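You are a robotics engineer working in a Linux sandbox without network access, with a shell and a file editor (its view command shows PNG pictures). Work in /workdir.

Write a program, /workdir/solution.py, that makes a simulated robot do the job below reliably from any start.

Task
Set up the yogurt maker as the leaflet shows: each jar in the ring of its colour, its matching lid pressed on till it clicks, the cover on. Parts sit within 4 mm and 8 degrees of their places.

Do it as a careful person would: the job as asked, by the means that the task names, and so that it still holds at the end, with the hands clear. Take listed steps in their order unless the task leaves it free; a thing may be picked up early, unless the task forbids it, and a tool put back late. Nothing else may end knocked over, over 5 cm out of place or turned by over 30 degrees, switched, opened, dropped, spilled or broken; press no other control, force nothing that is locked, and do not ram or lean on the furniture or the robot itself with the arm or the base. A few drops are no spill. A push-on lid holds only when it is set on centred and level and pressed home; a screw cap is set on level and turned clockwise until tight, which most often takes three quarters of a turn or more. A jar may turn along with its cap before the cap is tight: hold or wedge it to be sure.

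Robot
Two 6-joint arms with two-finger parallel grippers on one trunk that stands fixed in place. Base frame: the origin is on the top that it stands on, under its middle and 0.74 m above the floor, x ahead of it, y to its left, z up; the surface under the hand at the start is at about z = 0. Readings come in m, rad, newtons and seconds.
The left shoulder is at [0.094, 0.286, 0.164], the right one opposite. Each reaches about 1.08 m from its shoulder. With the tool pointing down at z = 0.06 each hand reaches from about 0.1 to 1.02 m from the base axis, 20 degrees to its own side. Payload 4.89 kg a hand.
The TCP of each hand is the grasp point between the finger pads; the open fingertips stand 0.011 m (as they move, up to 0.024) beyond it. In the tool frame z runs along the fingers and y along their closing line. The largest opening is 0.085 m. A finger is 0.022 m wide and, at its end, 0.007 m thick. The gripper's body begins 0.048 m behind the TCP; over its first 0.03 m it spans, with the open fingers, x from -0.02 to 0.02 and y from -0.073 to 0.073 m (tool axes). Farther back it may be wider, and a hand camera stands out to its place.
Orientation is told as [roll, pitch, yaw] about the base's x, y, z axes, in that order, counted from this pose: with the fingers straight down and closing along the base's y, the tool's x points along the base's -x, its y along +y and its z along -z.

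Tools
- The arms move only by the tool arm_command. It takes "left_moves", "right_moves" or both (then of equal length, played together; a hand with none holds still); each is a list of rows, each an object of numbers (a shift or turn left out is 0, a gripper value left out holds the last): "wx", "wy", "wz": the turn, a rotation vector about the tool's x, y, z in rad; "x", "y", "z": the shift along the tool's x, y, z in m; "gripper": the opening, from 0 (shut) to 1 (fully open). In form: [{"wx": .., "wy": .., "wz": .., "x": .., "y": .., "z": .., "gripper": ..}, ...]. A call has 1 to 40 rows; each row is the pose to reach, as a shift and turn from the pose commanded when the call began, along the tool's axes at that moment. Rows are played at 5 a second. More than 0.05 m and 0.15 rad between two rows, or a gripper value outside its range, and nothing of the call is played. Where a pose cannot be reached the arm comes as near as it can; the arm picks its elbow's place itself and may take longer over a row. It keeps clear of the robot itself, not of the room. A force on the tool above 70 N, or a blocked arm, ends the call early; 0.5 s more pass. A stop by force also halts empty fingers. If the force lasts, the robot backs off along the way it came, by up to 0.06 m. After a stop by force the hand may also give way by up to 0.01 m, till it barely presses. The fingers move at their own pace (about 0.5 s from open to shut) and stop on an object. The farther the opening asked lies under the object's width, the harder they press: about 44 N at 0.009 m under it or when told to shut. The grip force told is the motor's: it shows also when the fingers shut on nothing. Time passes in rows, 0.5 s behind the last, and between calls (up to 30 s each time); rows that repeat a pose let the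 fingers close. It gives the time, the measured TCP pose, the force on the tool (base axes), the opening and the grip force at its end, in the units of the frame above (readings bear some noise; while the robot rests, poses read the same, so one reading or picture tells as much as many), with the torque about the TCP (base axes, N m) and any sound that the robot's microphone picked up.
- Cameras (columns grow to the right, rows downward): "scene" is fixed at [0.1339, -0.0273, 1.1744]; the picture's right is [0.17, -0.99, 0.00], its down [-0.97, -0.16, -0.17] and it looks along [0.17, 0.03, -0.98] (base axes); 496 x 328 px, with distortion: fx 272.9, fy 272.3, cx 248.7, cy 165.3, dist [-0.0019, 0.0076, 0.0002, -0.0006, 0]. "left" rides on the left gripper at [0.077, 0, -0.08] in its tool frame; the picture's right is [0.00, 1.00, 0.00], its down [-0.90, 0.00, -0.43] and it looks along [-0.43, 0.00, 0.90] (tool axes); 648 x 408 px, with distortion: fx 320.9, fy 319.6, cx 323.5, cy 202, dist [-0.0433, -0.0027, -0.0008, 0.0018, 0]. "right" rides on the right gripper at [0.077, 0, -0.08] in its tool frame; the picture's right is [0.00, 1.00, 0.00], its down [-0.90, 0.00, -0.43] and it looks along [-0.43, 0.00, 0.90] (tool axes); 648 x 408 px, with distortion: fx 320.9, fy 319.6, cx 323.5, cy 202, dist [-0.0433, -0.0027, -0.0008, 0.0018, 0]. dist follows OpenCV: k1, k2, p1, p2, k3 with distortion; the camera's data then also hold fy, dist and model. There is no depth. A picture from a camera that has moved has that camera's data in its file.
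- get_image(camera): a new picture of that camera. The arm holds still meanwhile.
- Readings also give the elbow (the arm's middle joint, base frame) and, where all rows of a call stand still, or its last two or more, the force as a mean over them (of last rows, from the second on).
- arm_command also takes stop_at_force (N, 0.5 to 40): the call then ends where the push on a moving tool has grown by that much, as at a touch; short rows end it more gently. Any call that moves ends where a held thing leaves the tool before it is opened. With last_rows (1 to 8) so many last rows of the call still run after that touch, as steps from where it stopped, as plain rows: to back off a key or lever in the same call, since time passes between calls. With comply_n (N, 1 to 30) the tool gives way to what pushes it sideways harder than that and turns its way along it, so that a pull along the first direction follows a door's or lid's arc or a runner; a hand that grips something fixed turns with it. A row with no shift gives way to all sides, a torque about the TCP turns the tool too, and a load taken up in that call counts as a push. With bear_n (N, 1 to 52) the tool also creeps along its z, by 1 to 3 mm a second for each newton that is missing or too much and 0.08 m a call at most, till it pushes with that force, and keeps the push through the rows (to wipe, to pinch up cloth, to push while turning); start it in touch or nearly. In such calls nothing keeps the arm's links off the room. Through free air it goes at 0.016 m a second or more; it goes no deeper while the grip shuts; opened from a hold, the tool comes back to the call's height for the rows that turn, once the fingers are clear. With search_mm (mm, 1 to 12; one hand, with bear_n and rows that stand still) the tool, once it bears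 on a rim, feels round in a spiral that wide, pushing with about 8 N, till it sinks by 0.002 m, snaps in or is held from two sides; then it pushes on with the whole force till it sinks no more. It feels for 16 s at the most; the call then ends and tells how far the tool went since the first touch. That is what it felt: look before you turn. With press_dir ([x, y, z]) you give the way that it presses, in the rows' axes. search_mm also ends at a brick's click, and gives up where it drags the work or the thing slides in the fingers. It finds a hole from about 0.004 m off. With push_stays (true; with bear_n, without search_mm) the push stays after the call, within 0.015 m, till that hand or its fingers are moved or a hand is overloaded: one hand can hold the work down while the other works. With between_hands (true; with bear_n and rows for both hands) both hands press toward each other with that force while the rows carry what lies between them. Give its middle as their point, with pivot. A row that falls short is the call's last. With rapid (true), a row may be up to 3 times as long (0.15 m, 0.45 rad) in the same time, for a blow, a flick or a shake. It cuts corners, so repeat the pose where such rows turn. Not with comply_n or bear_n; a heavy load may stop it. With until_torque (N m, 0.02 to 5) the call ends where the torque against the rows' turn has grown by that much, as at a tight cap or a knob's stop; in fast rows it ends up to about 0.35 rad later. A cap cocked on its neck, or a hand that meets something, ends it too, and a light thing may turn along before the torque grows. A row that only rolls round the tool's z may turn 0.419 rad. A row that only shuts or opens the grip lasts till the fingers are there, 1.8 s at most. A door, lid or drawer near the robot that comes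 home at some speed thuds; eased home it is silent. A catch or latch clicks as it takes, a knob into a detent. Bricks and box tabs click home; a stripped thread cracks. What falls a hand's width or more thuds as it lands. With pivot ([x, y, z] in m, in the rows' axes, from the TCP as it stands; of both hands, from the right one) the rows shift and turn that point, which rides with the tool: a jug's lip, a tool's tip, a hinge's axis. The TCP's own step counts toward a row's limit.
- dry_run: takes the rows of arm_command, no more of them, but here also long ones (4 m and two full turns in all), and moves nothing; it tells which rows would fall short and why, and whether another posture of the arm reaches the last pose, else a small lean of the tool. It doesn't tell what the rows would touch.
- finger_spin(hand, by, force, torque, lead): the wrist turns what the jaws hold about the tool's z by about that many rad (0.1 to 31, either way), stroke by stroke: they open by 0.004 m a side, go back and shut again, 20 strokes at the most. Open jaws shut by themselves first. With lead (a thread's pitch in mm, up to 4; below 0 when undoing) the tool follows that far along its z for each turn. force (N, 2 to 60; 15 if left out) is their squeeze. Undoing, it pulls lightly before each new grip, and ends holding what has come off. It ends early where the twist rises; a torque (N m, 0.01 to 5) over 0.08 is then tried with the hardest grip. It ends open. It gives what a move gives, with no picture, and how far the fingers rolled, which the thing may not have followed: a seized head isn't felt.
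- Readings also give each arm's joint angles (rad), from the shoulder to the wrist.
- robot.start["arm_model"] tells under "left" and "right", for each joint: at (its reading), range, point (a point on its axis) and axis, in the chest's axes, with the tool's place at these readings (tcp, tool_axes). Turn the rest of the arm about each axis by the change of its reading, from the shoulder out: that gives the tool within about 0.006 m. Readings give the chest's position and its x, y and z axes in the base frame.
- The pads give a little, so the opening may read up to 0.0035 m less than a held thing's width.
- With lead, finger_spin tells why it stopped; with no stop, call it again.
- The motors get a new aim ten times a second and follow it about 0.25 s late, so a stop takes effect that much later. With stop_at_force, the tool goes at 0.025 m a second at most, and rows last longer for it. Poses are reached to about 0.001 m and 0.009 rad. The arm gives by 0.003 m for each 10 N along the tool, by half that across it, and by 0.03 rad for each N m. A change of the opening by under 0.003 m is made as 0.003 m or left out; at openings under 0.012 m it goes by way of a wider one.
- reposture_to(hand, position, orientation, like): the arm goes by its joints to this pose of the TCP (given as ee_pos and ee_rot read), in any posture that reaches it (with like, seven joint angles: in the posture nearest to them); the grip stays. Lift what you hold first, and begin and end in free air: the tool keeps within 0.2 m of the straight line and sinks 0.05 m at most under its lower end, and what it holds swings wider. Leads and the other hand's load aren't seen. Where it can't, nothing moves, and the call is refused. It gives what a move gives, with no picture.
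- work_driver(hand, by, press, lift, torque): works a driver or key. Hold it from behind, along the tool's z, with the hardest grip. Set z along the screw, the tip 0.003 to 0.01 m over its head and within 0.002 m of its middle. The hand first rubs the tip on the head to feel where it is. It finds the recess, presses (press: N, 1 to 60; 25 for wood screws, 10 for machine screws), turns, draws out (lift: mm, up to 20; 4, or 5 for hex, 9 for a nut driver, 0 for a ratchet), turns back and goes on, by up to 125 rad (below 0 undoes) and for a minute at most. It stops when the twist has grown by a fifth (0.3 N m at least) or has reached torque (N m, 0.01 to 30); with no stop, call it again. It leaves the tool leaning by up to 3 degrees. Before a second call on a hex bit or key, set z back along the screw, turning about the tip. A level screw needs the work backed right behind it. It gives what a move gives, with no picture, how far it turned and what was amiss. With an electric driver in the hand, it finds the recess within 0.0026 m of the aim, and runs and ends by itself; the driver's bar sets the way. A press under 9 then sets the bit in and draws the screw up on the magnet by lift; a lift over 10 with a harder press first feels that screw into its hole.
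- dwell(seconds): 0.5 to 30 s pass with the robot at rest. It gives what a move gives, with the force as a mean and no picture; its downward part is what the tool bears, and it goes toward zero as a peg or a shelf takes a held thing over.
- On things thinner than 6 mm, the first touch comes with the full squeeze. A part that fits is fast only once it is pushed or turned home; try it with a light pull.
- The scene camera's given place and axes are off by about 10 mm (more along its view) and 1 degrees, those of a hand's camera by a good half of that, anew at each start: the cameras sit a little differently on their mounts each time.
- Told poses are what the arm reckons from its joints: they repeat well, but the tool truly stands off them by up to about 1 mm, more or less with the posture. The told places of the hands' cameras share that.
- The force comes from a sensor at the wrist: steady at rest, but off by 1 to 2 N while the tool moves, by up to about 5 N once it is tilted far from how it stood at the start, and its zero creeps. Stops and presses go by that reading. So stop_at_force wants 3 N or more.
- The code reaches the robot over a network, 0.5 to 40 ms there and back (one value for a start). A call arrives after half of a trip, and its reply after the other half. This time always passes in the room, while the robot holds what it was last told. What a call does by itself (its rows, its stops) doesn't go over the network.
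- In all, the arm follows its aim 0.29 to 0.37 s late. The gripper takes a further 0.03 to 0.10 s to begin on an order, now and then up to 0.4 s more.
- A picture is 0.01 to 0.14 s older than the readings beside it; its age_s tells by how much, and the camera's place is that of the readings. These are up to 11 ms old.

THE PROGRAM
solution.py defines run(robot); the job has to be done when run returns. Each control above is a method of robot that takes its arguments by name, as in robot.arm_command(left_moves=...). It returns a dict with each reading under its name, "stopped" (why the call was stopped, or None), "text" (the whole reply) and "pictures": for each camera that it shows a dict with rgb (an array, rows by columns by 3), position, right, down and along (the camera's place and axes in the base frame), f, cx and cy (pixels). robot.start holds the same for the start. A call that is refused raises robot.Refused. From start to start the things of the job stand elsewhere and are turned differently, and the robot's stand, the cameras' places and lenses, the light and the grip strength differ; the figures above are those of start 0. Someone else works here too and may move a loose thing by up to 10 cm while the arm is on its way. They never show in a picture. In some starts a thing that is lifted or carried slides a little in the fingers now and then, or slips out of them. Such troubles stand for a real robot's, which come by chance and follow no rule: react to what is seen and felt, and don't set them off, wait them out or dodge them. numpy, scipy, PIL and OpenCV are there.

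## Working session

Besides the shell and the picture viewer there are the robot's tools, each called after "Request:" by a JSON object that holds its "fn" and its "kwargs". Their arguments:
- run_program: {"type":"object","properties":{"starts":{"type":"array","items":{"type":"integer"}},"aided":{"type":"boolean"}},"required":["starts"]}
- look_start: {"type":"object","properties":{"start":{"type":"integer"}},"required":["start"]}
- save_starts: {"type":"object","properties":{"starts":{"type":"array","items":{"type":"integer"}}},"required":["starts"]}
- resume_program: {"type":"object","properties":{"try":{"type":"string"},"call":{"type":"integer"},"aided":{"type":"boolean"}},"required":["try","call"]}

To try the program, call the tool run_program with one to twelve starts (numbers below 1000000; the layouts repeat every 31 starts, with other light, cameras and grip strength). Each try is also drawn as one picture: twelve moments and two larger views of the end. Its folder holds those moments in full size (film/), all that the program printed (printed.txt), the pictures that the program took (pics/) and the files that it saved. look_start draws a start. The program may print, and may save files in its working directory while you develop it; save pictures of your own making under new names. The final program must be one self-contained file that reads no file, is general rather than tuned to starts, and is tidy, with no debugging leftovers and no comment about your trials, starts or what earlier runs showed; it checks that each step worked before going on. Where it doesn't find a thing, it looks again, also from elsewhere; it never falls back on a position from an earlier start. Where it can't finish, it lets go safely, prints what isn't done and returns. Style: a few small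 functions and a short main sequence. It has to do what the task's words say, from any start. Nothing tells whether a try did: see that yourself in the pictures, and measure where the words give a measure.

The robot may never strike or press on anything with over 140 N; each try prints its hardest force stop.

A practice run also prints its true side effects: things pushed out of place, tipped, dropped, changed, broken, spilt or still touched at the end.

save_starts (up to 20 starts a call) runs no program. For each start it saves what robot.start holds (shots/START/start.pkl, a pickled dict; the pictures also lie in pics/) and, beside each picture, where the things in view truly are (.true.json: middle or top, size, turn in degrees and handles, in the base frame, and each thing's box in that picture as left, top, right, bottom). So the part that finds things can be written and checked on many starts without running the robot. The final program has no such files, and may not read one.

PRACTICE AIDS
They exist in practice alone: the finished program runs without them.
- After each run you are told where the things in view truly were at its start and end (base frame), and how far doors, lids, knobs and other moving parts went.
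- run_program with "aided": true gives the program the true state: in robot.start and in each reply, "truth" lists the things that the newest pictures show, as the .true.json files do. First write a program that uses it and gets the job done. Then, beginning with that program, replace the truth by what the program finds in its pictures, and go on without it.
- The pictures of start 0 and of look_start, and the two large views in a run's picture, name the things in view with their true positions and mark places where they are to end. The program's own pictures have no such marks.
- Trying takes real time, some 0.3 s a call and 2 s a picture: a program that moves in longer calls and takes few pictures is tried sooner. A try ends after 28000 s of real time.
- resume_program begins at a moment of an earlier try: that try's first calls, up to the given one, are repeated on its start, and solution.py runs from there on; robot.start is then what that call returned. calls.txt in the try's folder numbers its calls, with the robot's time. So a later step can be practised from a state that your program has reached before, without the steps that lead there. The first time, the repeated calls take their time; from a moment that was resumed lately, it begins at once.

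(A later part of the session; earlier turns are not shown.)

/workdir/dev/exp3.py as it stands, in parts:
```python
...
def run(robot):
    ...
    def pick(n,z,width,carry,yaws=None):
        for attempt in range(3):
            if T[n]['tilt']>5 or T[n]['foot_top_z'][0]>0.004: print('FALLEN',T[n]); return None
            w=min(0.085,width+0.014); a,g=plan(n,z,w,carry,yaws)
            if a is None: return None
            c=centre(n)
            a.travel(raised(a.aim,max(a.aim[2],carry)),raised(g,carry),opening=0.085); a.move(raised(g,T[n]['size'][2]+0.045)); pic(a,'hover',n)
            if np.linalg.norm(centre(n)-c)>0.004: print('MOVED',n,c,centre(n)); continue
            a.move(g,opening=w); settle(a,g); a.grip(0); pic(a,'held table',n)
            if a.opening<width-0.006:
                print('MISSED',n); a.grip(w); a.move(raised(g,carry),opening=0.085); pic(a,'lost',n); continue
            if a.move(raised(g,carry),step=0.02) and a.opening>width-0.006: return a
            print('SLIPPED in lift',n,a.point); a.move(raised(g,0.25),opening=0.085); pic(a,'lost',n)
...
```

```bash
cd /workdir; for d in runs/008*; do echo == $d; grep -E "^[A-Z]|refused|lost" $d/log.txt | grep -vE "^PLAN [a-z ]* 0 " | cut -c1-210 | awk '/refused/{n++; if(n>3) next} /PLAN/{n=0} {print}'; done
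```

```text
== runs/008_start0
SLIPPED in lift blueberry yogurt jar [0.3379 0.4379 0.1327]
  PIC 28 lost blueberry yogurt jar [0.398, 0.445, 0.026] yaw 100.0 tilt 90 intool [-57.3 -17.5 224.6] 
FALLEN {'name': 'blueberry yogurt jar', 'centre': [0.398, 0.445, 0.026], 'size': [0.052, 0.052, 0.066], 'yaw': 100.0, 'tilt': 90, 'foot_top_z': [-0.011, 0.062]}
== runs/008_start11
SLIPPED in lift peach yogurt jar [0.2042 0.1054 0.1326]
  PIC 32 lost peach yogurt jar [0.197, 0.013, 0.025] yaw 45.0 tilt 91 intool [-59.4 -70.2 225.2] 
FALLEN {'name': 'peach yogurt jar', 'centre': [0.197, 0.013, 0.025], 'size': [0.052, 0.052, 0.066], 'yaw': 45.0, 'tilt': 91, 'foot_top_z': [-0.007, 0.058]}
MISSED purple jar lid
  PIC 39 lost purple jar lid [0.188, -0.39, 0.007] yaw -39.0 tilt 0 intool [  0.3   0.3 142.6] 
  refused purple jar lid left [ 0.188 -0.39   0.022 -2.749  0.   ] cl 0.014 com 0.067 left hand would fall short: row 4 (row 4: the arm would meet the other arm; short by 0.057 m and 0.0 rad; another posture of
  refused purple jar lid left [ 0.188 -0.39   0.022 -3.142  0.   ] cl 0.014 com 0.067 left hand would fall short: row 4 (row 4: the arm would meet the other arm; short by 0.06 m and 0.0 rad; no clear posture re
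  refused purple jar lid left [ 0.188 -0.39   0.022 -2.356  0.   ] cl 0.013 com 0.067 left hand would fall short: row 4 (row 4: the arm would meet the robot's body; short by 0.023 m and 0.0 rad; no clear postur
PLAN purple jar lid 4 left [ 0.188 -0.39   0.024 -2.356 -0.15 ] cl 0.022 com 0.090
== runs/008_start20
  refused kiwi yogurt jar left [ 0.103 -0.041  0.045 -3.142  0.   ] cl 0.024 com 0.099 left hand would fall short: row 8, 9, 10, 11, 12, 13 (row 8: joint 6 at its end (1 is at the shoulder); short by 0.01 m and
  refused kiwi yogurt jar left [ 0.103 -0.041  0.045  2.749  0.   ] cl 0.024 com 0.060 left hand would fall short: row 8, 9, 10, 11, 12, 13, 14 (row 8: joint 6 at its end (1 is at the shoulder); short by 0.01 m
  refused kiwi yogurt jar left [ 0.103 -0.041  0.045 -2.749  0.   ] cl 0.013 com 0.139 left hand would fall short: row 8, 9, 10, 11, 12, 13 (row 8: joint 6 at its end (1 is at the shoulder); short by 0.011 m an
PLAN kiwi yogurt jar 4 right [ 0.103 -0.041  0.045  2.356  0.   ] cl 0.023 com 0.169
  refused purple jar lid left [ 0.043 -0.295  0.022 -1.571  0.   ] cl 0.009 com 0.168 left hand would fall short: row 10, 11 (row 10: the arm would meet the other arm; short by 0.04 m and 0.0 rad; no clear post
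  refused purple jar lid left [ 0.043 -0.295  0.022 -1.178  0.   ] cl 0.009 com 0.168 left hand would fall short: row 10, 11 (row 10: the arm would meet the other arm; short by 0.044 m and 0.0 rad; no clear pos
  refused purple jar lid left [ 0.043 -0.295  0.022 -1.963  0.   ] cl 0.009 com 0.168 left hand would fall short: row 10, 11 (row 10: the arm would meet the other arm; short by 0.045 m and 0.0 rad; no clear pos
PLAN purple jar lid 4 left [ 0.043 -0.295  0.024 -1.571 -0.15 ] cl 0.022 com 0.207
SLIPPED in lift dome cover [ 0.4726 -0.2363  0.1954]
  PIC 60 lost dome cover [0.471, -0.241, 0.043] yaw -92.0 tilt 0 intool [ -2.1  -4.2 206.9] 
== runs/008_start29
calib refused 0.05336119218783857 left hand would fall short: row 7 (row 7: joint 6 at its end (1 is at the shoulder); short by 0.004 m and 0.768 rad; another posture of the arm reaches the last pose)
  refused green jar lid left [ 0.213 -0.481  0.024  2.356  0.15 ] cl 0.036 com 0.008 left hand would fall short: row 8, 9, 10, 11, 12, 13 (row 8: joint 6 at its end (1 is at the shoulder); short by 0.015 m and 
  refused green jar lid left [ 0.213 -0.481  0.025  2.356  0.3  ] cl 0.025 com 0.032 left hand would fall short: row 8, 9, 10, 11, 12, 13 (row 8: joint 6 at its end (1 is at the shoulder); short by 0.014 m and 
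PLAN green jar lid 13 left [ 0.213 -0.481  0.027  0.785  0.45 ] cl 0.034 com 0.041
== runs/008_start3
calib refused 0.05184710045753338 left hand would fall short: row 7 (row 7: joint 6 at its end (1 is at the shoulder); short by 0.005 m and 0.75 rad; another posture of the arm reaches the last pose)
  refused lemon yogurt jar left [ 0.208  0.239  0.045 -0.393  0.   ] cl 0.024 com 0.042 left hand would fall short: row 7 (row 7: the arm would meet the robot's body; short by 0.007 m and 0.0 rad; no clear post
  refused lemon yogurt jar left [ 0.208  0.239  0.045 -0.785  0.   ] cl 0.034 com 0.042 left hand would fall short: row 7 (row 7: the arm would meet the robot's body; short by 0.007 m and 0.0 rad; no clear post
PLAN lemon yogurt jar 13 right [0.208 0.239 0.045 1.178 0.   ] cl 0.029 com 0.198
  refused green jar lid left [ 0.201 -0.37   0.022 -1.963  0.   ] cl 0.015 com 0.084 left hand would fall short: row 11 (row 11: the arm would meet the robot's body; short by 0.022 m and 0.0 rad; no clear postu
PLAN green jar lid 1 left [ 0.201 -0.37   0.022 -2.356  0.   ] cl 0.014 com 0.084
== runs/008_start6
  refused green jar lid right [ 0.278 -0.547  0.022 -1.178  0.   ] cl 0.082 com 0.064 right hand would fall short: row 7 (row 7: the arm would meet the robot's body; short by 0.004 m and 0.0 rad; no clear postu
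  refused green jar lid right [ 0.278 -0.547  0.022 -0.785  0.   ] cl 0.063 com 0.064 right hand would fall short: row 7 (row 7: the arm would meet the robot's body; short by 0.004 m and 0.0 rad; no clear postu
  refused green jar lid right [ 0.278 -0.547  0.022 -1.571  0.   ] cl 0.107 com 0.064 right hand would fall short: row 7 (row 7: the arm would meet the robot's body; short by 0.004 m and 0.0 rad; no clear postu
PLAN green jar lid 15 right [ 0.278 -0.547  0.024 -1.178  0.15 ] cl 0.091 com 0.098
MOVED green jar lid [ 0.278 -0.547  0.007] [ 0.332 -0.526  0.007]
```

```bash
cd /workdir; for d in runs/008*; do echo == $d; grep -E "PIC .* (held table|over) " $d/log.txt | sed -E 's/ +/ /g; s/\[0[^]]*\] yaw/yaw/; s/ yogurt jar/J/; s/ jar lid/L/; s/PIC //' | paste - - | awk -F'\t' '{split($1,a,"intool"); split($2,b,"tilt"); print $1" ||"b[2]}' | cut -c1-130; done | sed -E 's/held table //' | head -90; grep -h -E "search_mm" runs/008_start3/log.txt | cut -c1-420 | head -8; grep -B8 MISSED runs/008_start11/log.txt | cut -c1-220
```

```text
== runs/008_start0
 15 jar carrier yaw 89.0 tilt 0 intool [-0.4 -0.1 39.2]  || 1 intool [ 0.1 0.2 39.6] 
 19 peachJ yaw -122.0 tilt 0 intool [-0.6 0.5 11.8]  || 0 intool [-0.5 0.3 11.2] 
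 23 strawberryJ yaw -102.0 tilt 0 intool [-0.8 0.3 12.3]  || 0 intool [-0.2 -0.2 12.4] 
 27 blueberryJ yaw 142.0 tilt 0 intool [ 0.2 -0. 12.2]  || 0 intool [-0.1 0. 11.9] 
 31 over kiwiJ yaw -98.0 tilt 0 intool [-0.5 0.3 11.4]  || 0 intool [ 0.8 0.2 12.7] 
 35 over lemonJ yaw 132.0 tilt 2 intool [-2.1 -0.2 17.9]  || 0 intool [ 0.1 0.3 15.1] 
 39 over yellowL yaw 81.0 tilt 1 intool [ 0.4 0.1 15.9]  || 0 intool [-0. 0.8 15.4] 
 43 over greenL yaw 98.0 tilt 0 intool [ 0.2 -0. 16. ]  || 0 intool [ 0.4 -0.3 14.9] 
 47 over redL yaw -82.0 tilt 0 intool [ 0.8 0.2 15. ]  || 0 intool [-0.2 0.6 15.1] 
 51 over orangeL yaw -120.0 tilt 0 intool [ 0.3 -0. 15.3]  || 0 intool [ 0.1 1. 48.9] 
 55 over dome cover yaw -87.0 tilt 0 intool [-0.3 0.1 50.4]  ||
== runs/008_start11
 15 jar carrier yaw 97.0 tilt 0 intool [ 0.6 0.3 39. ]  || 1 intool [ 0.5 -0.7 39.2] 
 19 lemonJ yaw 82.0 tilt 1 intool [ 0.1 0.2 12.3]  || 0 intool [-0.7 -0.6 12.3] 
 23 strawberryJ yaw 2.0 tilt 0 intool [-0.2 0.1 12.2]  || 1 intool [-2.4 0.1 20.9] 
 27 kiwiJ yaw -91.0 tilt 0 intool [ 0.9 0.3 12.1]  || 0 intool [ 1.2 0.7 12.1] 
 31 peachJ yaw -120.0 tilt 0 intool [-0.2 -0.4 13.1]  || 0 intool [ 1.1 0.1 11.9] 
 35 over blueberryJ yaw 25.0 tilt 0 intool [ 0.8 0.3 11.3]  || 0 intool [-0.9 -0.1 64. ] 
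 41 purpleL yaw -38.0 tilt 0 intool [ 2.7 0.6 16.7]  || 1 intool [ 1.7 0.3 16.6] 
 45 yellowL yaw -48.0 tilt 0 intool [-1. 0.4 15.4]  || 1 intool [-0.9 -0. 15.5] 
 49 redL yaw 58.0 tilt 1 intool [-0.1 0.8 15.7]  || 1 intool [ 0.1 0.4 14.9] 
 53 greenL yaw -77.0 tilt 0 intool [-0.4 0.9 15.4]  || 1 intool [ 0. 0.5 15.5] 
 57 dome cover yaw -89.0 tilt 0 intool [ 0.7 0.3 49.4]  || 0 intool [ 1.1 0.3 49.6] 
== runs/008_start20
 15 jar carrier yaw 161.0 tilt 0 intool [ 0.4 -1. 39.5]  || 0 intool [ 0.4 1. 39.5] 
 19 kiwiJ yaw -99.0 tilt 0 intool [-0.1 -0.3 12.3]  || 2 intool [-0.7 -0.2 15.2] 
 23 peachJ yaw 101.0 tilt 0 intool [-0. -0.4 12.4]  || 0 intool [-0.1 -0.1 12.1] 
 27 lemonJ yaw -10.0 tilt 0 intool [-0.5 -0.2 12. ]  || 0 intool [-0.1 -0.2 11.5] 
 31 blueberryJ yaw -139.0 tilt 0 intool [-0.2 -0.3 12.1]  || 3 intool [ 0.3 -0.1 17.4] 
 35 strawberryJ yaw 23.0 tilt 0 intool [-0.1 -0.3 12.5]  || 1 intool [ 0.4 0.8 12.6] 
 39 purpleL yaw -42.0 tilt 0 intool [ 2.4 -0.6 16.1]  || 1 intool [ 1.6 -0.7 16.1] 
 43 greenL yaw 56.0 tilt 0 intool [ 0.3 -1. 15.9]  || 0 intool [ 0.6 -0.3 15.4] 
 47 yellowL yaw -148.0 tilt 0 intool [ 1. -0.8 15.1]  || 1 intool [ 1.3 -0.6 14.6] 
 51 redL yaw 167.0 tilt 0 intool [ 0.3 -0.8 15.8]  || 1 intool [ 0.6 -0.6 15.9] 
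 55 orangeL yaw 7.0 tilt 0 intool [ 0.4 -0.8 15.3]  || 0 intool [-0.3 -0.8 14.2] 
 59 dome cover yaw -91.0 tilt 0 intool [ 0.9 -0.7 49.4]  || 0 intool [-0.6 -0.4 49.2] 
 63 over dome cover yaw -92.0 tilt 1 intool [-0.4 -1. 48.8]  ||
== runs/008_start29
 14 jar carrier yaw -71.0 tilt 0 intool [-0. -0.2 38.7]  || 0 intool [ 0.4 0.2 38.7] 
 18 blueberryJ yaw -41.0 tilt 1 intool [-0.3 0. 12.2]  || 0 intool [-1. 0. 12.5] 
 22 strawberryJ yaw 61.0 tilt 0 intool [ 0.2 -0.3 12. ]  || 0 intool [-0.2 0.3 12.3] 
 26 lemonJ yaw 75.0 tilt 0 intool [ 0.1 -0.1 12.3]  || 0 intool [ 0.2 0.4 12.6] 
 30 peachJ yaw -104.0 tilt 0 intool [-0.3 0.4 11.2]  || 0 intool [ 0.1 0.3 10.9] 
 34 kiwiJ yaw -134.0 tilt 0 intool [-0.2 -0.5 12.4]  || 0 intool [-0.3 -0.4 12.2] 
 38 greenL yaw 157.0 tilt 0 intool [-8.6 -0.1 17.9]  || 0 intool [-8.5 -0.4 17.4] 
 42 purpleL yaw -57.0 tilt 0 intool [-0.5 -0.2 15.8]  || 1 intool [-0. 0. 15.3] 
 46 orangeL yaw 53.0 tilt 0 intool [-1. -0.1 15.6]  || 0 intool [-0.9 0.2 15.9] 
 50 yellowL yaw -27.0 tilt 0 intool [ 0.9 0.3 15.2]  || 0 intool [ 0.1 -0.2 15.1] 
 54 redL yaw 130.0 tilt 0 intool [ 0.5 0.2 15.4]  || 0 intool [ 0.3 0.3 15.2] 
 58 dome cover yaw -85.0 tilt 0 intool [ 0.3 0.4 49.1]  || 1 intool [-0.8 0.5 49.7] 
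== runs/008_start3
 14 jar carrier yaw -78.0 tilt 0 intool [ 0.2 0.6 39.7]  || 1 intool [-0.5 0.1 39.9] 
 18 strawberryJ yaw -80.0 tilt 0 intool [-0.3 0.5 12.4]  || 0 intool [ 0. 0.5 11.9] 
 22 blueberryJ yaw -157.0 tilt 0 intool [ 0.5 -0.1 11.9]  || 0 intool [ 0.9 -0.2 12.2] 
 26 lemonJ yaw -100.0 tilt 0 intool [ 0.2 0.6 11.5]  || 0 intool [ 0.3 -0.1 11. ] 
 30 kiwiJ yaw 29.0 tilt 0 intool [-0.8 -0.1 11.5]  || 0 intool [-1. 0.4 11.3] 
 34 peachJ yaw 146.0 tilt 0 intool [-0.3 0.7 12.2]  || 0 intool [ 0.2 0.6 12.1] 
 38 greenL yaw 107.0 tilt 0 intool [-0.4 0.5 15.2]  || 0 intool [-0.9 -0.2 15.5] 
 42 orangeL yaw -95.0 tilt 0 intool [-0.1 0.8 15.3]  || 0 intool [ 0.2 -0.1 15.7] 
 46 purpleL yaw -124.0 tilt 0 intool [-0.5 -0.8 15.3]  || 1 intool [-0.6 0. 15.4] 
 50 yellowL yaw -67.0 tilt 0 intool [ 1. 0.7 14.7]  || 1 intool [ 0.8 0.3 14.3] 
 54 redL yaw 91.0 tilt 0 intool [ 0.1 -0. 15.2]  || 0 intool [-0.4 0.4 15.7] 
 58 dome cover yaw -129.0 tilt 0 intool [ 1.4 0.3 49.9]  || 1 intool [ 1.8 0.5 50.8] 
== runs/008_start6
 15 jar carrier yaw -70.0 tilt 0 intool [-0.1 -0.4 39. ]  || 1 intool [-0. -0.6 42.8] 
 19 kiwiJ yaw 102.0 tilt 0 intool [ 0.3 -0. 12.2]  || 0 intool [ 0.8 0.1 11.6] 
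 23 blueberryJ yaw -45.0 tilt 0 intool [ 0.1 -0.4 12.4]  || 1 intool [-0.5 -0.4 17. ] 
 27 strawberryJ yaw -83.0 tilt 0 intool [-0.3 -0.6 12.5]  || 0 intool [ 0.4 -0.6 12.1] 
 31 peachJ yaw 32.0 tilt 0 intool [ 0.8 -0.6 11.3]  || 0 intool [ 0.8 0. 11.5] 
 35 lemonJ yaw -118.0 tilt 0 intool [ 0.3 -0.2 12.7]  || 3 intool [-0.1 -0.1 18.1] 
 39 purpleL yaw 148.0 tilt 0 intool [-0.3 -1. 16. ]  || 1 intool [-1.1 -0.4 16. ] 
 43 orangeL yaw -164.0 tilt 0 intool [ 0.2 -0.5 15. ]  || 1 intool [-0.7 -0.3 15. ] 
 48 greenL yaw -7.0 tilt 0 intool [ 0.3 0.2 15.4]  || 0 intool [ 0.3 -0.2 15.3] 
 52 redL yaw -77.0 tilt 0 intool [ 0.7 0.2 15.2]  || 0 intool [ 0.6 -0.3 9.5] 
 56 yellowL yaw 176.0 tilt 0 intool [ 0.4 0.6 15.8]  || 0 intool [-0.2 -0.6 15.8] 
 60 dome cover yaw -91.0 tilt 0 intool [ 0.5 -0.1 49. ]  || 0 intool [ 0. -0.2 49.6] 
224.7 l aim [0.3248 0.037  0.1053 0.625  0.005 ] err [ 0.1 -0.1 -0.2] F [ 0.7 -0.9  6.4] op 0.0532 36.8 {'bear_n': 30, 'search_mm': 4, 'press_dir': [-0.004999979166692709, 0.0019999736667356835, 0.9999855000517085]} {'the left tool went since the first touch': [-0.0001, 0.0001, 0.0]}
261.9 l aim [ 0.2563  0.0599  0.1058 -1.26    0.    ] err [-0.9  0.3 -0.3] F [ 2.1 -1.4  7.2] op 0.0532 36.0 {'bear_n': 30, 'search_mm': 4, 'press_dir': [-1.0842021724855044e-19, 0.0019999986666669333, 0.9999980000006666]} {'the left tool went since the first touch': [-0.0008, 0.0003, 0.0]}
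298.2 l aim [ 0.2574 -0.0592  0.1058 -1.873   0.002 ] err [ 0.5 -0.8 -0.2] F [0.1 0.3 6.7] op 0.0532 36.4 {'bear_n': 30, 'search_mm': 4, 'press_dir': [-0.0019999986666669337, 0.002999989500013025, 0.9999935000130415]} {'the left tool went since the first touch': [0.0004, -0.0004, 0.0]}
334.6 l aim [ 0.3283 -0.0365  0.1052 -0.614  -0.002 ] err [ 0.   0.8 -0.1] F [ 0.3 -1.5  6.6] op 0.0536 36.9 {'bear_n': 30, 'search_mm': 4, 'press_dir': [0.0019999986666669337, 0.0029999895000130256, 0.9999935000130417]} {'the left tool went since the first touch': [0.0, 0.001, 0.0001]}
375.0 l aim [ 0.2128 -0.0022  0.1056  0.024  -0.005 ] err [ 0.1 -2.1 -0.3] F [ 1.4 -0.1  6.7] op 0.0536 36.7 {'bear_n': 30, 'search_mm': 4, 'press_dir': [0.004999979166692707, 0.0, 0.9999875000260414]} {'the left tool went since the first touch': [0.0002, -0.0018, -0.0001]}
401.5 l aim [ 0.2775 -0.0021  0.1485 -0.78    0.007 ] err [-0.7  2.1 -5. ] F [ 0.4 -0.6 -0.8] op 0.0316 36.7 {'bear_n': 10, 'search_mm': 5, 'press_dir': [-0.006999942833473392, 0.004999856667703329, 0.9999630004323313]} {'the left tool went since the first touch': [-0.0003, 0.0017, 0.0006], 'stopped in row 3 (left hand)': 'it sank and bears again, or is held from two '}
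162.2 l aim [ 0.188  -0.39    0.15   -2.7489  0.    ] err [ 0.6  0.2 -1.2] F [-1.6  1.   0.6] op 0.0852 0.0 {'rapid': True} 
163.4 l aim [ 0.188  -0.39    0.059  -2.7489  0.    ] err [ 0.9  0.2 12. ] F [-0.9  0.6  0.5] op 0.0852 0.0  {'left hand out of reach, approached as far as the arm can': 'row 3 (row 3: the arm would meet the other ar'}
  PIC 37 hover purple jar lid [0.188, -0.39, 0.007] yaw -39.0 tilt 0 intool [-1.2 -0.5 64. ] 
164.8 l aim [ 0.188  -0.39    0.022  -2.7489  0.    ] err [ 0.9  0.2 49. ] F [-0.8  0.5  0.5] op 0.0684 0.0  {'left hand out of reach, approached as far as the arm can': 'row 1 (row 1: the arm would meet the other ar'}
165.6 l aim [ 0.188  -0.39    0.022  -2.7489  0.    ] err [ 0.9  0.2 49. ] F [-0.8  0.8  0.3] op 0.0684 0.1  {'left hand out of reach, approached as far as the arm can': 'row 1 (row 1: the arm would meet the other ar'}
166.5 l aim [ 0.188  -0.39    0.022  -2.7489  0.    ] err [ 0.9  0.2 49. ] F [-0.7  0.6  0.3] op 0.0684 0.0  {'left hand out of reach, approached as far as the arm can': 'row 1 (row 1: the arm would meet the other ar'}
168.1 l aim [ 0.1889 -0.3898  0.071  -2.749   0.004 ] err [ 0.  -0.1  0. ] F [-1.  -0.1  0.5] op 0.0 25.1  
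  PIC 38 held table purple jar lid [0.188, -0.39, 0.007] yaw -39.0 tilt 0 intool [-0.9 -0.1 64. ] 
MISSED purple jar lid
```

```bash
cd /workdir; ls; ls dev runs; cat dev/motion.py
```

```text
dev
pics
runs
shots
solution.py
start0
dev:
a.png
b.png
c.png
exp1.py
exp2.py
exp3.py
geo.py
lib.py
m0.npy
mont.py
motion.py
scene0.png
scene1.png
scene2.png
scene3.png
vis.py

runs:
002_start1
004_start0
005_start0
006_start0
007_start1
007_start2
007_start22
007_start8
008_start0
008_start11
008_start20
008_start29
008_start3
008_start6
import numpy as np, cv2, pickle, time
from scipy.optimize import least_squares
from scipy.spatial.transform import Rotation

UPPER_ARM, FOREARM, SIDE_STEP, WRIST_LINK, HAND_LENGTH, SHOULDER_Z = 0.425, 0.392, 0.134, 0.1, 0.242, 0.164
FULL_OPENING = 0.085
UP = np.array([0.0, 0.0, 1.0])

def wrap(angle):
    return (angle + np.pi) % (2 * np.pi) - np.pi

def heading(angle):
    return np.stack([np.cos(angle), np.sin(angle), np.zeros_like(angle)], -1)

def tool_axes(yaw, lean=0.0, roll=0.0):
    return Rotation.from_euler("xyz", [roll, lean, yaw]).as_matrix() @ np.diag([-1.0, 1.0, -1.0])

def pose_at(point, yaw, lean=0.0):
    return np.array([*point, yaw, lean], float)

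def raised(pose, z):
    return np.r_[pose[:2], z, pose[3:]]

def tip_length(opening):
    return 0.024 - 0.013 * (opening / FULL_OPENING) ** 2.3

class Trouble(Exception):
    pass

class Arm:
    def __init__(self, robot, name):
        self.robot, self.name = robot, name
        self.side = 1 if name == "left" else -1
        self.foot = np.array([*robot.start["arm_model"][name]["point"][0][:2], 0.0])
        self.parked = False
        self.take(robot.start)

    def take(self, reply):
        self.reply = reply
        self.point = np.array(reply[self.name + "_ee_pos"])
        roll, lean, yaw = reply[self.name + "_ee_rot"]
        self.axes = tool_axes(yaw, lean, roll)
        self.opening = reply[self.name + "_opening"]
        self.force = np.array(reply[self.name + "_force"])
        self.aim, self.aim_axes = pose_at(self.point, yaw, lean), self.axes

    def to_polar(self, pose):
        wrist = pose[:3] - HAND_LENGTH * tool_axes(*pose[3:])[:, 2] - self.foot
        radial = np.sqrt(max(wrist[0] ** 2 + wrist[1] ** 2 - SIDE_STEP ** 2, 1e-6))
        pan = np.arctan2(wrist[1], wrist[0]) + self.side * np.arctan2(SIDE_STEP, radial)
        return np.array([pan, radial, wrist[2], wrap(pose[3] - pan), pose[4]])

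    def from_polar(self, polar):
        pan, radial, z, twist, lean = polar
        wrist = self.foot + radial * heading(pan) + SIDE_STEP * heading(pan - self.side * np.pi / 2) + z * UP
        return pose_at(wrist + HAND_LENGTH * tool_axes(pan + twist, lean)[:, 2], pan + twist, lean)

    def path(self, goals, step, turn, start=None):
        poses, here = [], self.aim if start is None else start
        for goal in goals:
            a, b = self.to_polar(here), self.to_polar(goal)
            fine = np.array([self.from_polar(a + (b - a) * t) for t in np.linspace(0, 1, 9)])
            d = np.diff(fine, axis=0) * 8
            count = max(np.linalg.norm(d[:, :3], axis=1).max() / step, np.linalg.norm(d[:, 3:], axis=1).max() / turn, 1)
            poses += [self.from_polar(a + (b - a) * t) for t in np.linspace(0, 1, int(np.ceil(count)) + 1)[1:]]
            here = goal
        return poses

    def rows(self, poses, **extra):
        rows = []
        for pose in poses:
            shift = self.aim_axes.T @ (pose[:3] - self.aim[:3])
            turn = Rotation.from_matrix(self.aim_axes.T @ tool_axes(*pose[3:])).as_rotvec()
            rows.append(dict(zip(("x", "y", "z", "wx", "wy", "wz"), np.r_[shift, turn].tolist()), **extra))
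        return {self.name + "_moves": rows}

    def play(self, poses, opening=None, **options):
        extra = {} if opening is None else {"gripper": float(np.clip(opening / FULL_OPENING, 0, 1))}
        for i in range(0, len(poses), 40):
            part = poses[i:i + 40]
            reply = self.robot.arm_command(**self.rows(part, **extra), **options)
            short = bool(reply["stopped"]) or any("out of reach" in key for key in reply)
            self.take(reply)
            LOG(self, part[-1], options, reply)
            if short:
                return False
        return True

    def move(self, *goals, opening=None, step=0.04, rest=1, **options):
        poses = self.path(goals, step, 0.13)
        return self.play(poses + poses[-1:] * rest, opening, **options)

    def travel(self, *goals, opening=None):
        poses = self.path(goals, 0.08, 0.3)
        return self.play(poses + poses[-1:], opening, rapid=True)

    def grip(self, opening):
        self.play([self.aim] * 2, opening)

    def can_follow(self, goals):
        reply = self.robot.dry_run(**self.rows(self.path(goals, 0.12, 0.5)[:40]))
        self.why = reply["text"]
        return not any("fall short" in key for key in reply)

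    def upright(self, pan):
        return self.from_polar([pan, 0.2, 0.86, 0.0, 0.0])

    def park(self):
        if not self.parked:
            self.travel(raised(self.aim, max(self.aim[2], 0.2)), self.upright(0.0), self.upright(-self.side * 1.85), opening=FULL_OPENING)
            self.parked = True

    def wake(self):
        if self.parked:
            self.travel(self.upright(0.0), self.from_polar([-self.side * 0.2, 0.33, 0.6, 0, 0]))
            self.parked = False

    def comfort(self, pose):
        pan, radial, z, twist, lean = self.to_polar(pose)
        u = heading(pan)
        tool = tool_axes(*pose[3:])[:, 2]
        link = np.array([-tool[2], tool @ u]); link /= np.linalg.norm(link)
        r, h = np.array([radial, z - SHOULDER_Z]) - WRIST_LINK * link
        span = np.hypot(r, h)
        bend = np.arccos(np.clip((UPPER_ARM ** 2 + span ** 2 - FOREARM ** 2) / (2 * UPPER_ARM * span), -1, 1))
        elbow = self.foot + UPPER_ARM * np.sin(np.arctan2(r, h) - bend) * u
        return min(radial - 0.15, UPPER_ARM + FOREARM - 0.005 - span, 0.68 - elbow[1], (2.95 - abs(twist)) * 0.1)

import builtins
_f=open('log.txt','w')
def print(*a): builtins.print(*a,file=_f,flush=True)
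np.set_printoptions(suppress=True,linewidth=200)
def LOG(arm, pose, options, reply):
    ex = {k: v for k, v in reply.items() if k not in arm.robot.start and 'joints allow' not in k and k != 'truth' and k!='stops so far' and 'mean force' not in k}; ex={k:(v[:45] if isinstance(v,str) else v) for k,v in ex.items()}
    print(f"{reply['time']:.1f} {arm.name[0]} aim", np.round(pose, 4), 'err', np.round((arm.point - pose[:3]) * 1000, 1), 'F', arm.force, 'op', arm.opening, reply[arm.name + '_finger_force'], options or '', ex or '')

def hand_balls(opening):
    tip, half = tip_length(opening), opening / 2
    side = [(0.007, half + 0.004, tip - 0.004, 0.005), (-0.007, half + 0.004, tip - 0.004, 0.005), (0, half + 0.006, tip - 0.025, 0.012),
            (0, half + 0.012, -0.03, 0.016), (0, 0.055, -0.066, 0.02)]
    return np.array(side + [(x, -y, z, r) for x, y, z, r in side] + [(0, 0, -0.085, 0.037), (0.08, 0, -0.092, 0.033)])

def clearance(pose, opening, posts, back):
    balls = hand_balls(opening)
    centres = pose[:3] + balls[:, :3] @ tool_axes(*pose[3:]).T
    gaps = [0.8 * (back + 0.7 * centres[:, 2] - centres[:, 0])]
    for x, y, radius, top in posts:
        beside = np.hypot(centres[:, 0] - x, centres[:, 1] - y) - radius
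        gaps.append(np.hypot(np.maximum(beside, 0), np.maximum(centres[:, 2] - top, 0)))
    return (np.min(gaps, axis=0) - balls[:, 3]).min()
```

```bash
cd /workdir; cat dev/exp3.py; cat dev/vis.py; cat dev/geo.py
```

```text
JARS=dict(red='strawberry',purple='blueberry',yellow='lemon',green='kiwi',orange='peach')
ORDER=['red','purple','yellow','green','orange']
def run(robot):
    L,R=Arm(robot,'left'),Arm(robot,'right')
    T={t['name']:t for t in robot.start['truth']}
    log=[]; st={}
    def pic(a,tag,name=None):
        r=robot.get_image(camera=a.name)
        T.update({t['name']:t for t in r['truth']})
        log.append(dict(tag=tag,name=name,arm=a.name,pic=r['pictures'][a.name],point=a.point,axes=a.axes,opening=a.opening,truth=r.get('truth')))
        if name: t=T[name]; print('  PIC',len(log)-1,tag,name,t['centre'],'yaw',t['yaw'],'tilt',t['tilt'],'intool',np.round(1000*a.axes.T@(centre(name)-a.point),1), '' if name in [x['name'] for x in r['truth']] else 'UNSEEN')
    def use(a):
        (R if a is L else L).park(); a.wake(); st['arm']=a; return a
    def centre(n):
        t=T[n]; c=np.array(t['centre'])
        return c-0.006*heading(np.radians(t['yaw']-90)) if n=='jar carrier' else c
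    def posts(skip):
        out=[(*centre(n)[:2],t['size'][0]/2,t['foot_top_z'][1]) for n,t in T.items() if n not in (skip,'leaflet','jar carrier')]
        return out+[(0,0,0.05,0.13),(0.06,0.42,0.08,0.22),(0.06,-0.42,0.08,0.22)]
    def settle(a,g):
        for _ in range(2):
            if np.linalg.norm(a.point-g[:3])<0.0005: break
            a.move(g)
    def plan(n,z,w,carry,yaws=None):
        c=centre(n); opts=[]; P=posts(n); back=max(0.5,c[0]+T[n]['size'][0]/2)
        for a in (L,R):
            for lean in (0,0.15,0.3,0.45,-0.15,-0.3):
                for yaw in (np.arange(16)*np.pi/8 if yaws is None else yaws):
                    g=pose_at([c[0],c[1],z+0.011*abs(np.sin(lean))],wrap(yaw),lean)
                    com=min(a.comfort(g),a.comfort(raised(g,carry))); cl=clearance(g,w,P,back)
                    if com>0 and cl>0.001:
                        opts.append((2*abs(lean)+0.2*(lean<0)+0.3*(a is not st['arm'])+30*max(0,0.015-cl)+10*max(0,0.03-com)+0.03*abs(a.to_polar(g)[3]),a,g,cl,com))
        opts.sort(key=lambda o:o[0])
        for k,(cost,a,g,cl,com) in enumerate(opts[:40]):
            use(a)
            if a.can_follow([raised(a.aim,max(a.aim[2],carry)),raised(g,carry),raised(g,g[2]-0.003)]):
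                print('PLAN',n,k,a.name,np.round(g,3),'cl %.3f com %.3f'%(cl,com)); return a,g
            print('  refused',n,a.name,np.round(g,3),'cl %.3f com %.3f'%(cl,com),a.why[:130])
        print('NOPLAN',n,len(opts)); return None,None
    def pick(n,z,width,carry,yaws=None):
        for attempt in range(3):
            if T[n]['tilt']>5 or T[n]['foot_top_z'][0]>0.004: print('FALLEN',T[n]); return None
            w=min(0.085,width+0.014); a,g=plan(n,z,w,carry,yaws)
            if a is None: return None
            c=centre(n)
            a.travel(raised(a.aim,max(a.aim[2],carry)),raised(g,carry),opening=0.085); a.move(raised(g,T[n]['size'][2]+0.045)); pic(a,'hover',n)
            if np.linalg.norm(centre(n)-c)>0.004: print('MOVED',n,c,centre(n)); continue
            a.move(g,opening=w); settle(a,g); a.grip(0); pic(a,'held table',n)
            if a.opening<width-0.006:
                print('MISSED',n); a.grip(w); a.move(raised(g,carry),opening=0.085); pic(a,'lost',n); continue
            if a.move(raised(g,carry),step=0.02) and a.opening>width-0.006: return a
            print('SLIPPED in lift',n,a.point); a.move(raised(g,0.25),opening=0.085); pic(a,'lost',n)
    def place(n,z,width,carry,target,yaws,lead,yawsfn=None):
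        for attempt in range(3):
            a=pick(n,z,width,carry,yawsfn() if yawsfn else None)
            if a is None: return None
            lean=a.aim[4]; off=a.axes.T@(np.r_[centre(n)[:2],0]-np.r_[a.point[:2],a.point[2]-(carry-z-0.011*abs(np.sin(lean)))])
            q=target(); gs=[pose_at(q-tool_axes(y,lean)@off,wrap(y),lean) for y in yaws(a)]
            g=max(gs,key=lambda g:min(a.comfort(g),0.03)-0.001*abs(a.to_polar(g)[3]))
            if a.move(raised(g,carry),raised(g,g[2]+lead+0.03)) and a.opening>width-0.006:
                pic(a,'over',n)
                d=target()-centre(n); g[:2]=a.point[:2]+d[:2]; g[2]=a.point[2]+d[2]+T[n]['size'][2]/2
                ok=a.move(raised(g,g[2]+lead+0.004))
                if ok:
                    settle(a,raised(g,g[2]+lead+0.004)); a.move(raised(g,g[2]-0.004),step=0.002,stop_at_force=6)
                    print('  left',round(a.point[2]-g[2],4))
                    if 'lid' in n:
                        a.play([a.aim]*3,bear_n=30,search_mm=4,press_dir=(a.axes.T@-UP).tolist())
                    elif a.point[2]>g[2]+0.0015: a.play([a.aim]*3,bear_n=10,search_mm=5,press_dir=(a.axes.T@-UP).tolist())
                    print('  left',round(a.point[2]-g[2],4))
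                    a.grip(width+0.012); a.move(raised(a.aim,carry)); a.grip(0.085); pic(a,'done',n); return a
            print('SLIPPED in carry',n,a.point); a.move(raised(a.aim,0.25),opening=0.085); pic(a,'lost',n)
    try:
        for a in (R,L):
            use(a); s=a.side
            for x,y,z,yaw,lean in ((0.38,0.4*s,0.42,0,0.3),(0.33,0.05*s,0.4,0,0.35),(0.33,-0.27*s,0.32,0,0.4)):
                a.travel(pose_at([x,y,z],yaw,lean)); pic(a,'survey')
            b=centre('yogurt maker base'); pan=a.to_polar(pose_at(b,0))[0]
            for k,yaw in enumerate(pan+np.array([-2.356,-0.785,0.785,2.356])):
                p=b-0.11*heading(yaw)+0.05*(-1)**k*heading(yaw+np.pi/2)
                g=pose_at([p[0],p[1],0.18],wrap(yaw))
                if a.comfort(g)<0 or not a.can_follow([g]): print('calib refused',a.comfort(g),getattr(a,'why','')); continue
                a.travel(g); pic(a,'calib')
        B='yogurt maker base'; front=lambda n: np.radians(T[n]['yaw']-90)
        C='jar carrier'
        place(C,0.078,0.024,0.17,lambda:np.r_[centre(B)[:2],0.026],lambda a:[a.aim[3]+front(B)-front(C)],0.016,
              lambda:[y for y in np.arange(16)*np.pi/8 if min(a.comfort(pose_at([*centre(B)[:2],0.1],y+front(B)-front(C))) for a in (L,R))>0.02])
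        ring=lambda k: front(C)+k*2*np.pi/5
        todo=sorted(range(5),key=lambda k:-np.linalg.norm(centre(JARS[ORDER[k]]+' yogurt jar')-L.foot))
        for k in todo:
            place(JARS[ORDER[k]]+' yogurt jar',0.045,0.052,0.17,lambda:np.r_[(centre(C)+0.063*heading(ring(k)))[:2],0.026],lambda a:[ring(k),ring(k)+np.pi],0.016)
        for k in sorted(range(5),key=lambda k:np.linalg.norm(centre(ORDER[k]+' jar lid')-R.foot)):
            J=JARS[ORDER[k]]+' yogurt jar'
            if abs(T[J]['foot_top_z'][1]-0.092)<0.003:
                place(ORDER[k]+' jar lid',0.022,0.054,0.15,lambda:np.r_[centre(J)[:2],0.082],lambda a:[ring(k),ring(k)+np.pi],0.011)
        place('dome cover',0.092,0.031,0.215,lambda:np.r_[centre(B)[:2],0.05],lambda a:[a.aim[3],0],0.009)
    finally:
        pickle.dump(dict(log=log,truth=T),open('log.pkl','wb'))
import numpy as np, cv2, pickle
def project(pic,P):
    P=np.asarray(P,float)-pic['position']
    z=np.maximum(P@pic['along'],1e-3); x=P@pic['right']/z; y=P@pic['down']/z
    k1,k2,p1,p2,k3=pic['dist']; r=np.minimum(x*x+y*y,3); g=1+k1*r+k2*r*r
    return np.stack([pic['f']*(x*g+2*p1*x*y+p2*(r+2*x*x))+pic['cx'],pic['fy']*(y*g+p1*(r+2*y*y)+2*p2*x*y)+pic['cy']],-1)
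def ray(pic,uv):
    K=np.array([[pic['f'],0,pic['cx']],[0,pic['fy'],pic['cy']],[0,0,1]])
    n=cv2.undistortPoints(np.array(uv,float).reshape(-1,1,2),K,np.array(pic['dist'])).reshape(-1,2)
    d=n[:,:1]*pic['right']+n[:,1:]*pic['down']+pic['along']
    return d/np.linalg.norm(d,axis=1,keepdims=True)
def top(pic,z,x0,x1,y0,y1,res):
    X,Y=np.meshgrid(np.arange(x1,x0,-res),np.arange(y1,y0,-res),indexing='ij')
    uv=project(pic,np.stack([X,Y,0*X+z],-1)).astype(np.float32)
    return cv2.remap(pic['rgb'],uv[...,0],uv[...,1],cv2.INTER_LINEAR)
def start(s): return pickle.load(open(f'/workdir/shots/{s}/start.pkl','rb'))
def grid(ims,n):
    ims=list(ims)
    while len(ims)%n: ims.append(np.zeros_like(ims[0]))
    return np.vstack([np.hstack(ims[i:i+n]) for i in range(0,len(ims),n)])
def save(f,im): cv2.imwrite('/workdir/dev/'+f,np.ascontiguousarray(im[...,::-1]))
from vis import *
from scipy.optimize import least_squares
from scipy.spatial.transform import Rotation as Rot
def remount(pic,m):
    A=np.array([pic['right'],pic['down'],pic['along']]).T
    B=A@Rot.from_rotvec(m[3:]).as_matrix()
    return dict(pic,position=pic['position']+A@m[:3],right=B[:,0],down=B[:,1],along=B[:,2])
def circ(c,r,z,a): return np.stack([c[0]+r*np.cos(a),c[1]+r*np.sin(a),z+0*a],-1)
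def edge(pic,P,Q,reach):
    uv=project(pic,P); t=project(pic,Q)-uv; n=np.stack([t[:,1],-t[:,0]],-1); n/=np.linalg.norm(n,axis=1,keepdims=True)
    s=np.arange(-reach-1,reach+1.01,0.25)
    g=(uv[:,None]+s[None,:,None]*n[:,None]).astype(np.float32)
    v=cv2.remap(cv2.GaussianBlur(pic['rgb'].astype(np.float32),(0,0),0.7),g[...,0],g[...,1],cv2.INTER_CUBIC)
    d=np.linalg.norm(v[:,4:]-v[:,:-4],axis=2); k=d.argmax(1)
    ok=(k>0)&(k<d.shape[1]-1)&(d.max(1)>3)&(v.max(2).min(1)>45)&(uv>3).all(1)&(uv[:,0]<644)&(uv[:,1]<404)
    return uv+s[2:-2][k][:,None]*n,n,ok
def draw(pic,Ps,k=2):
    im=cv2.resize(pic['rgb'],None,fx=k,fy=k,interpolation=cv2.INTER_CUBIC)
    for P in Ps:
        for u in (project(pic,P)+0.5)*k-0.5: cv2.circle(im,tuple(int(round(x)) for x in u),1,(0,0,255),-1)
    return im
```

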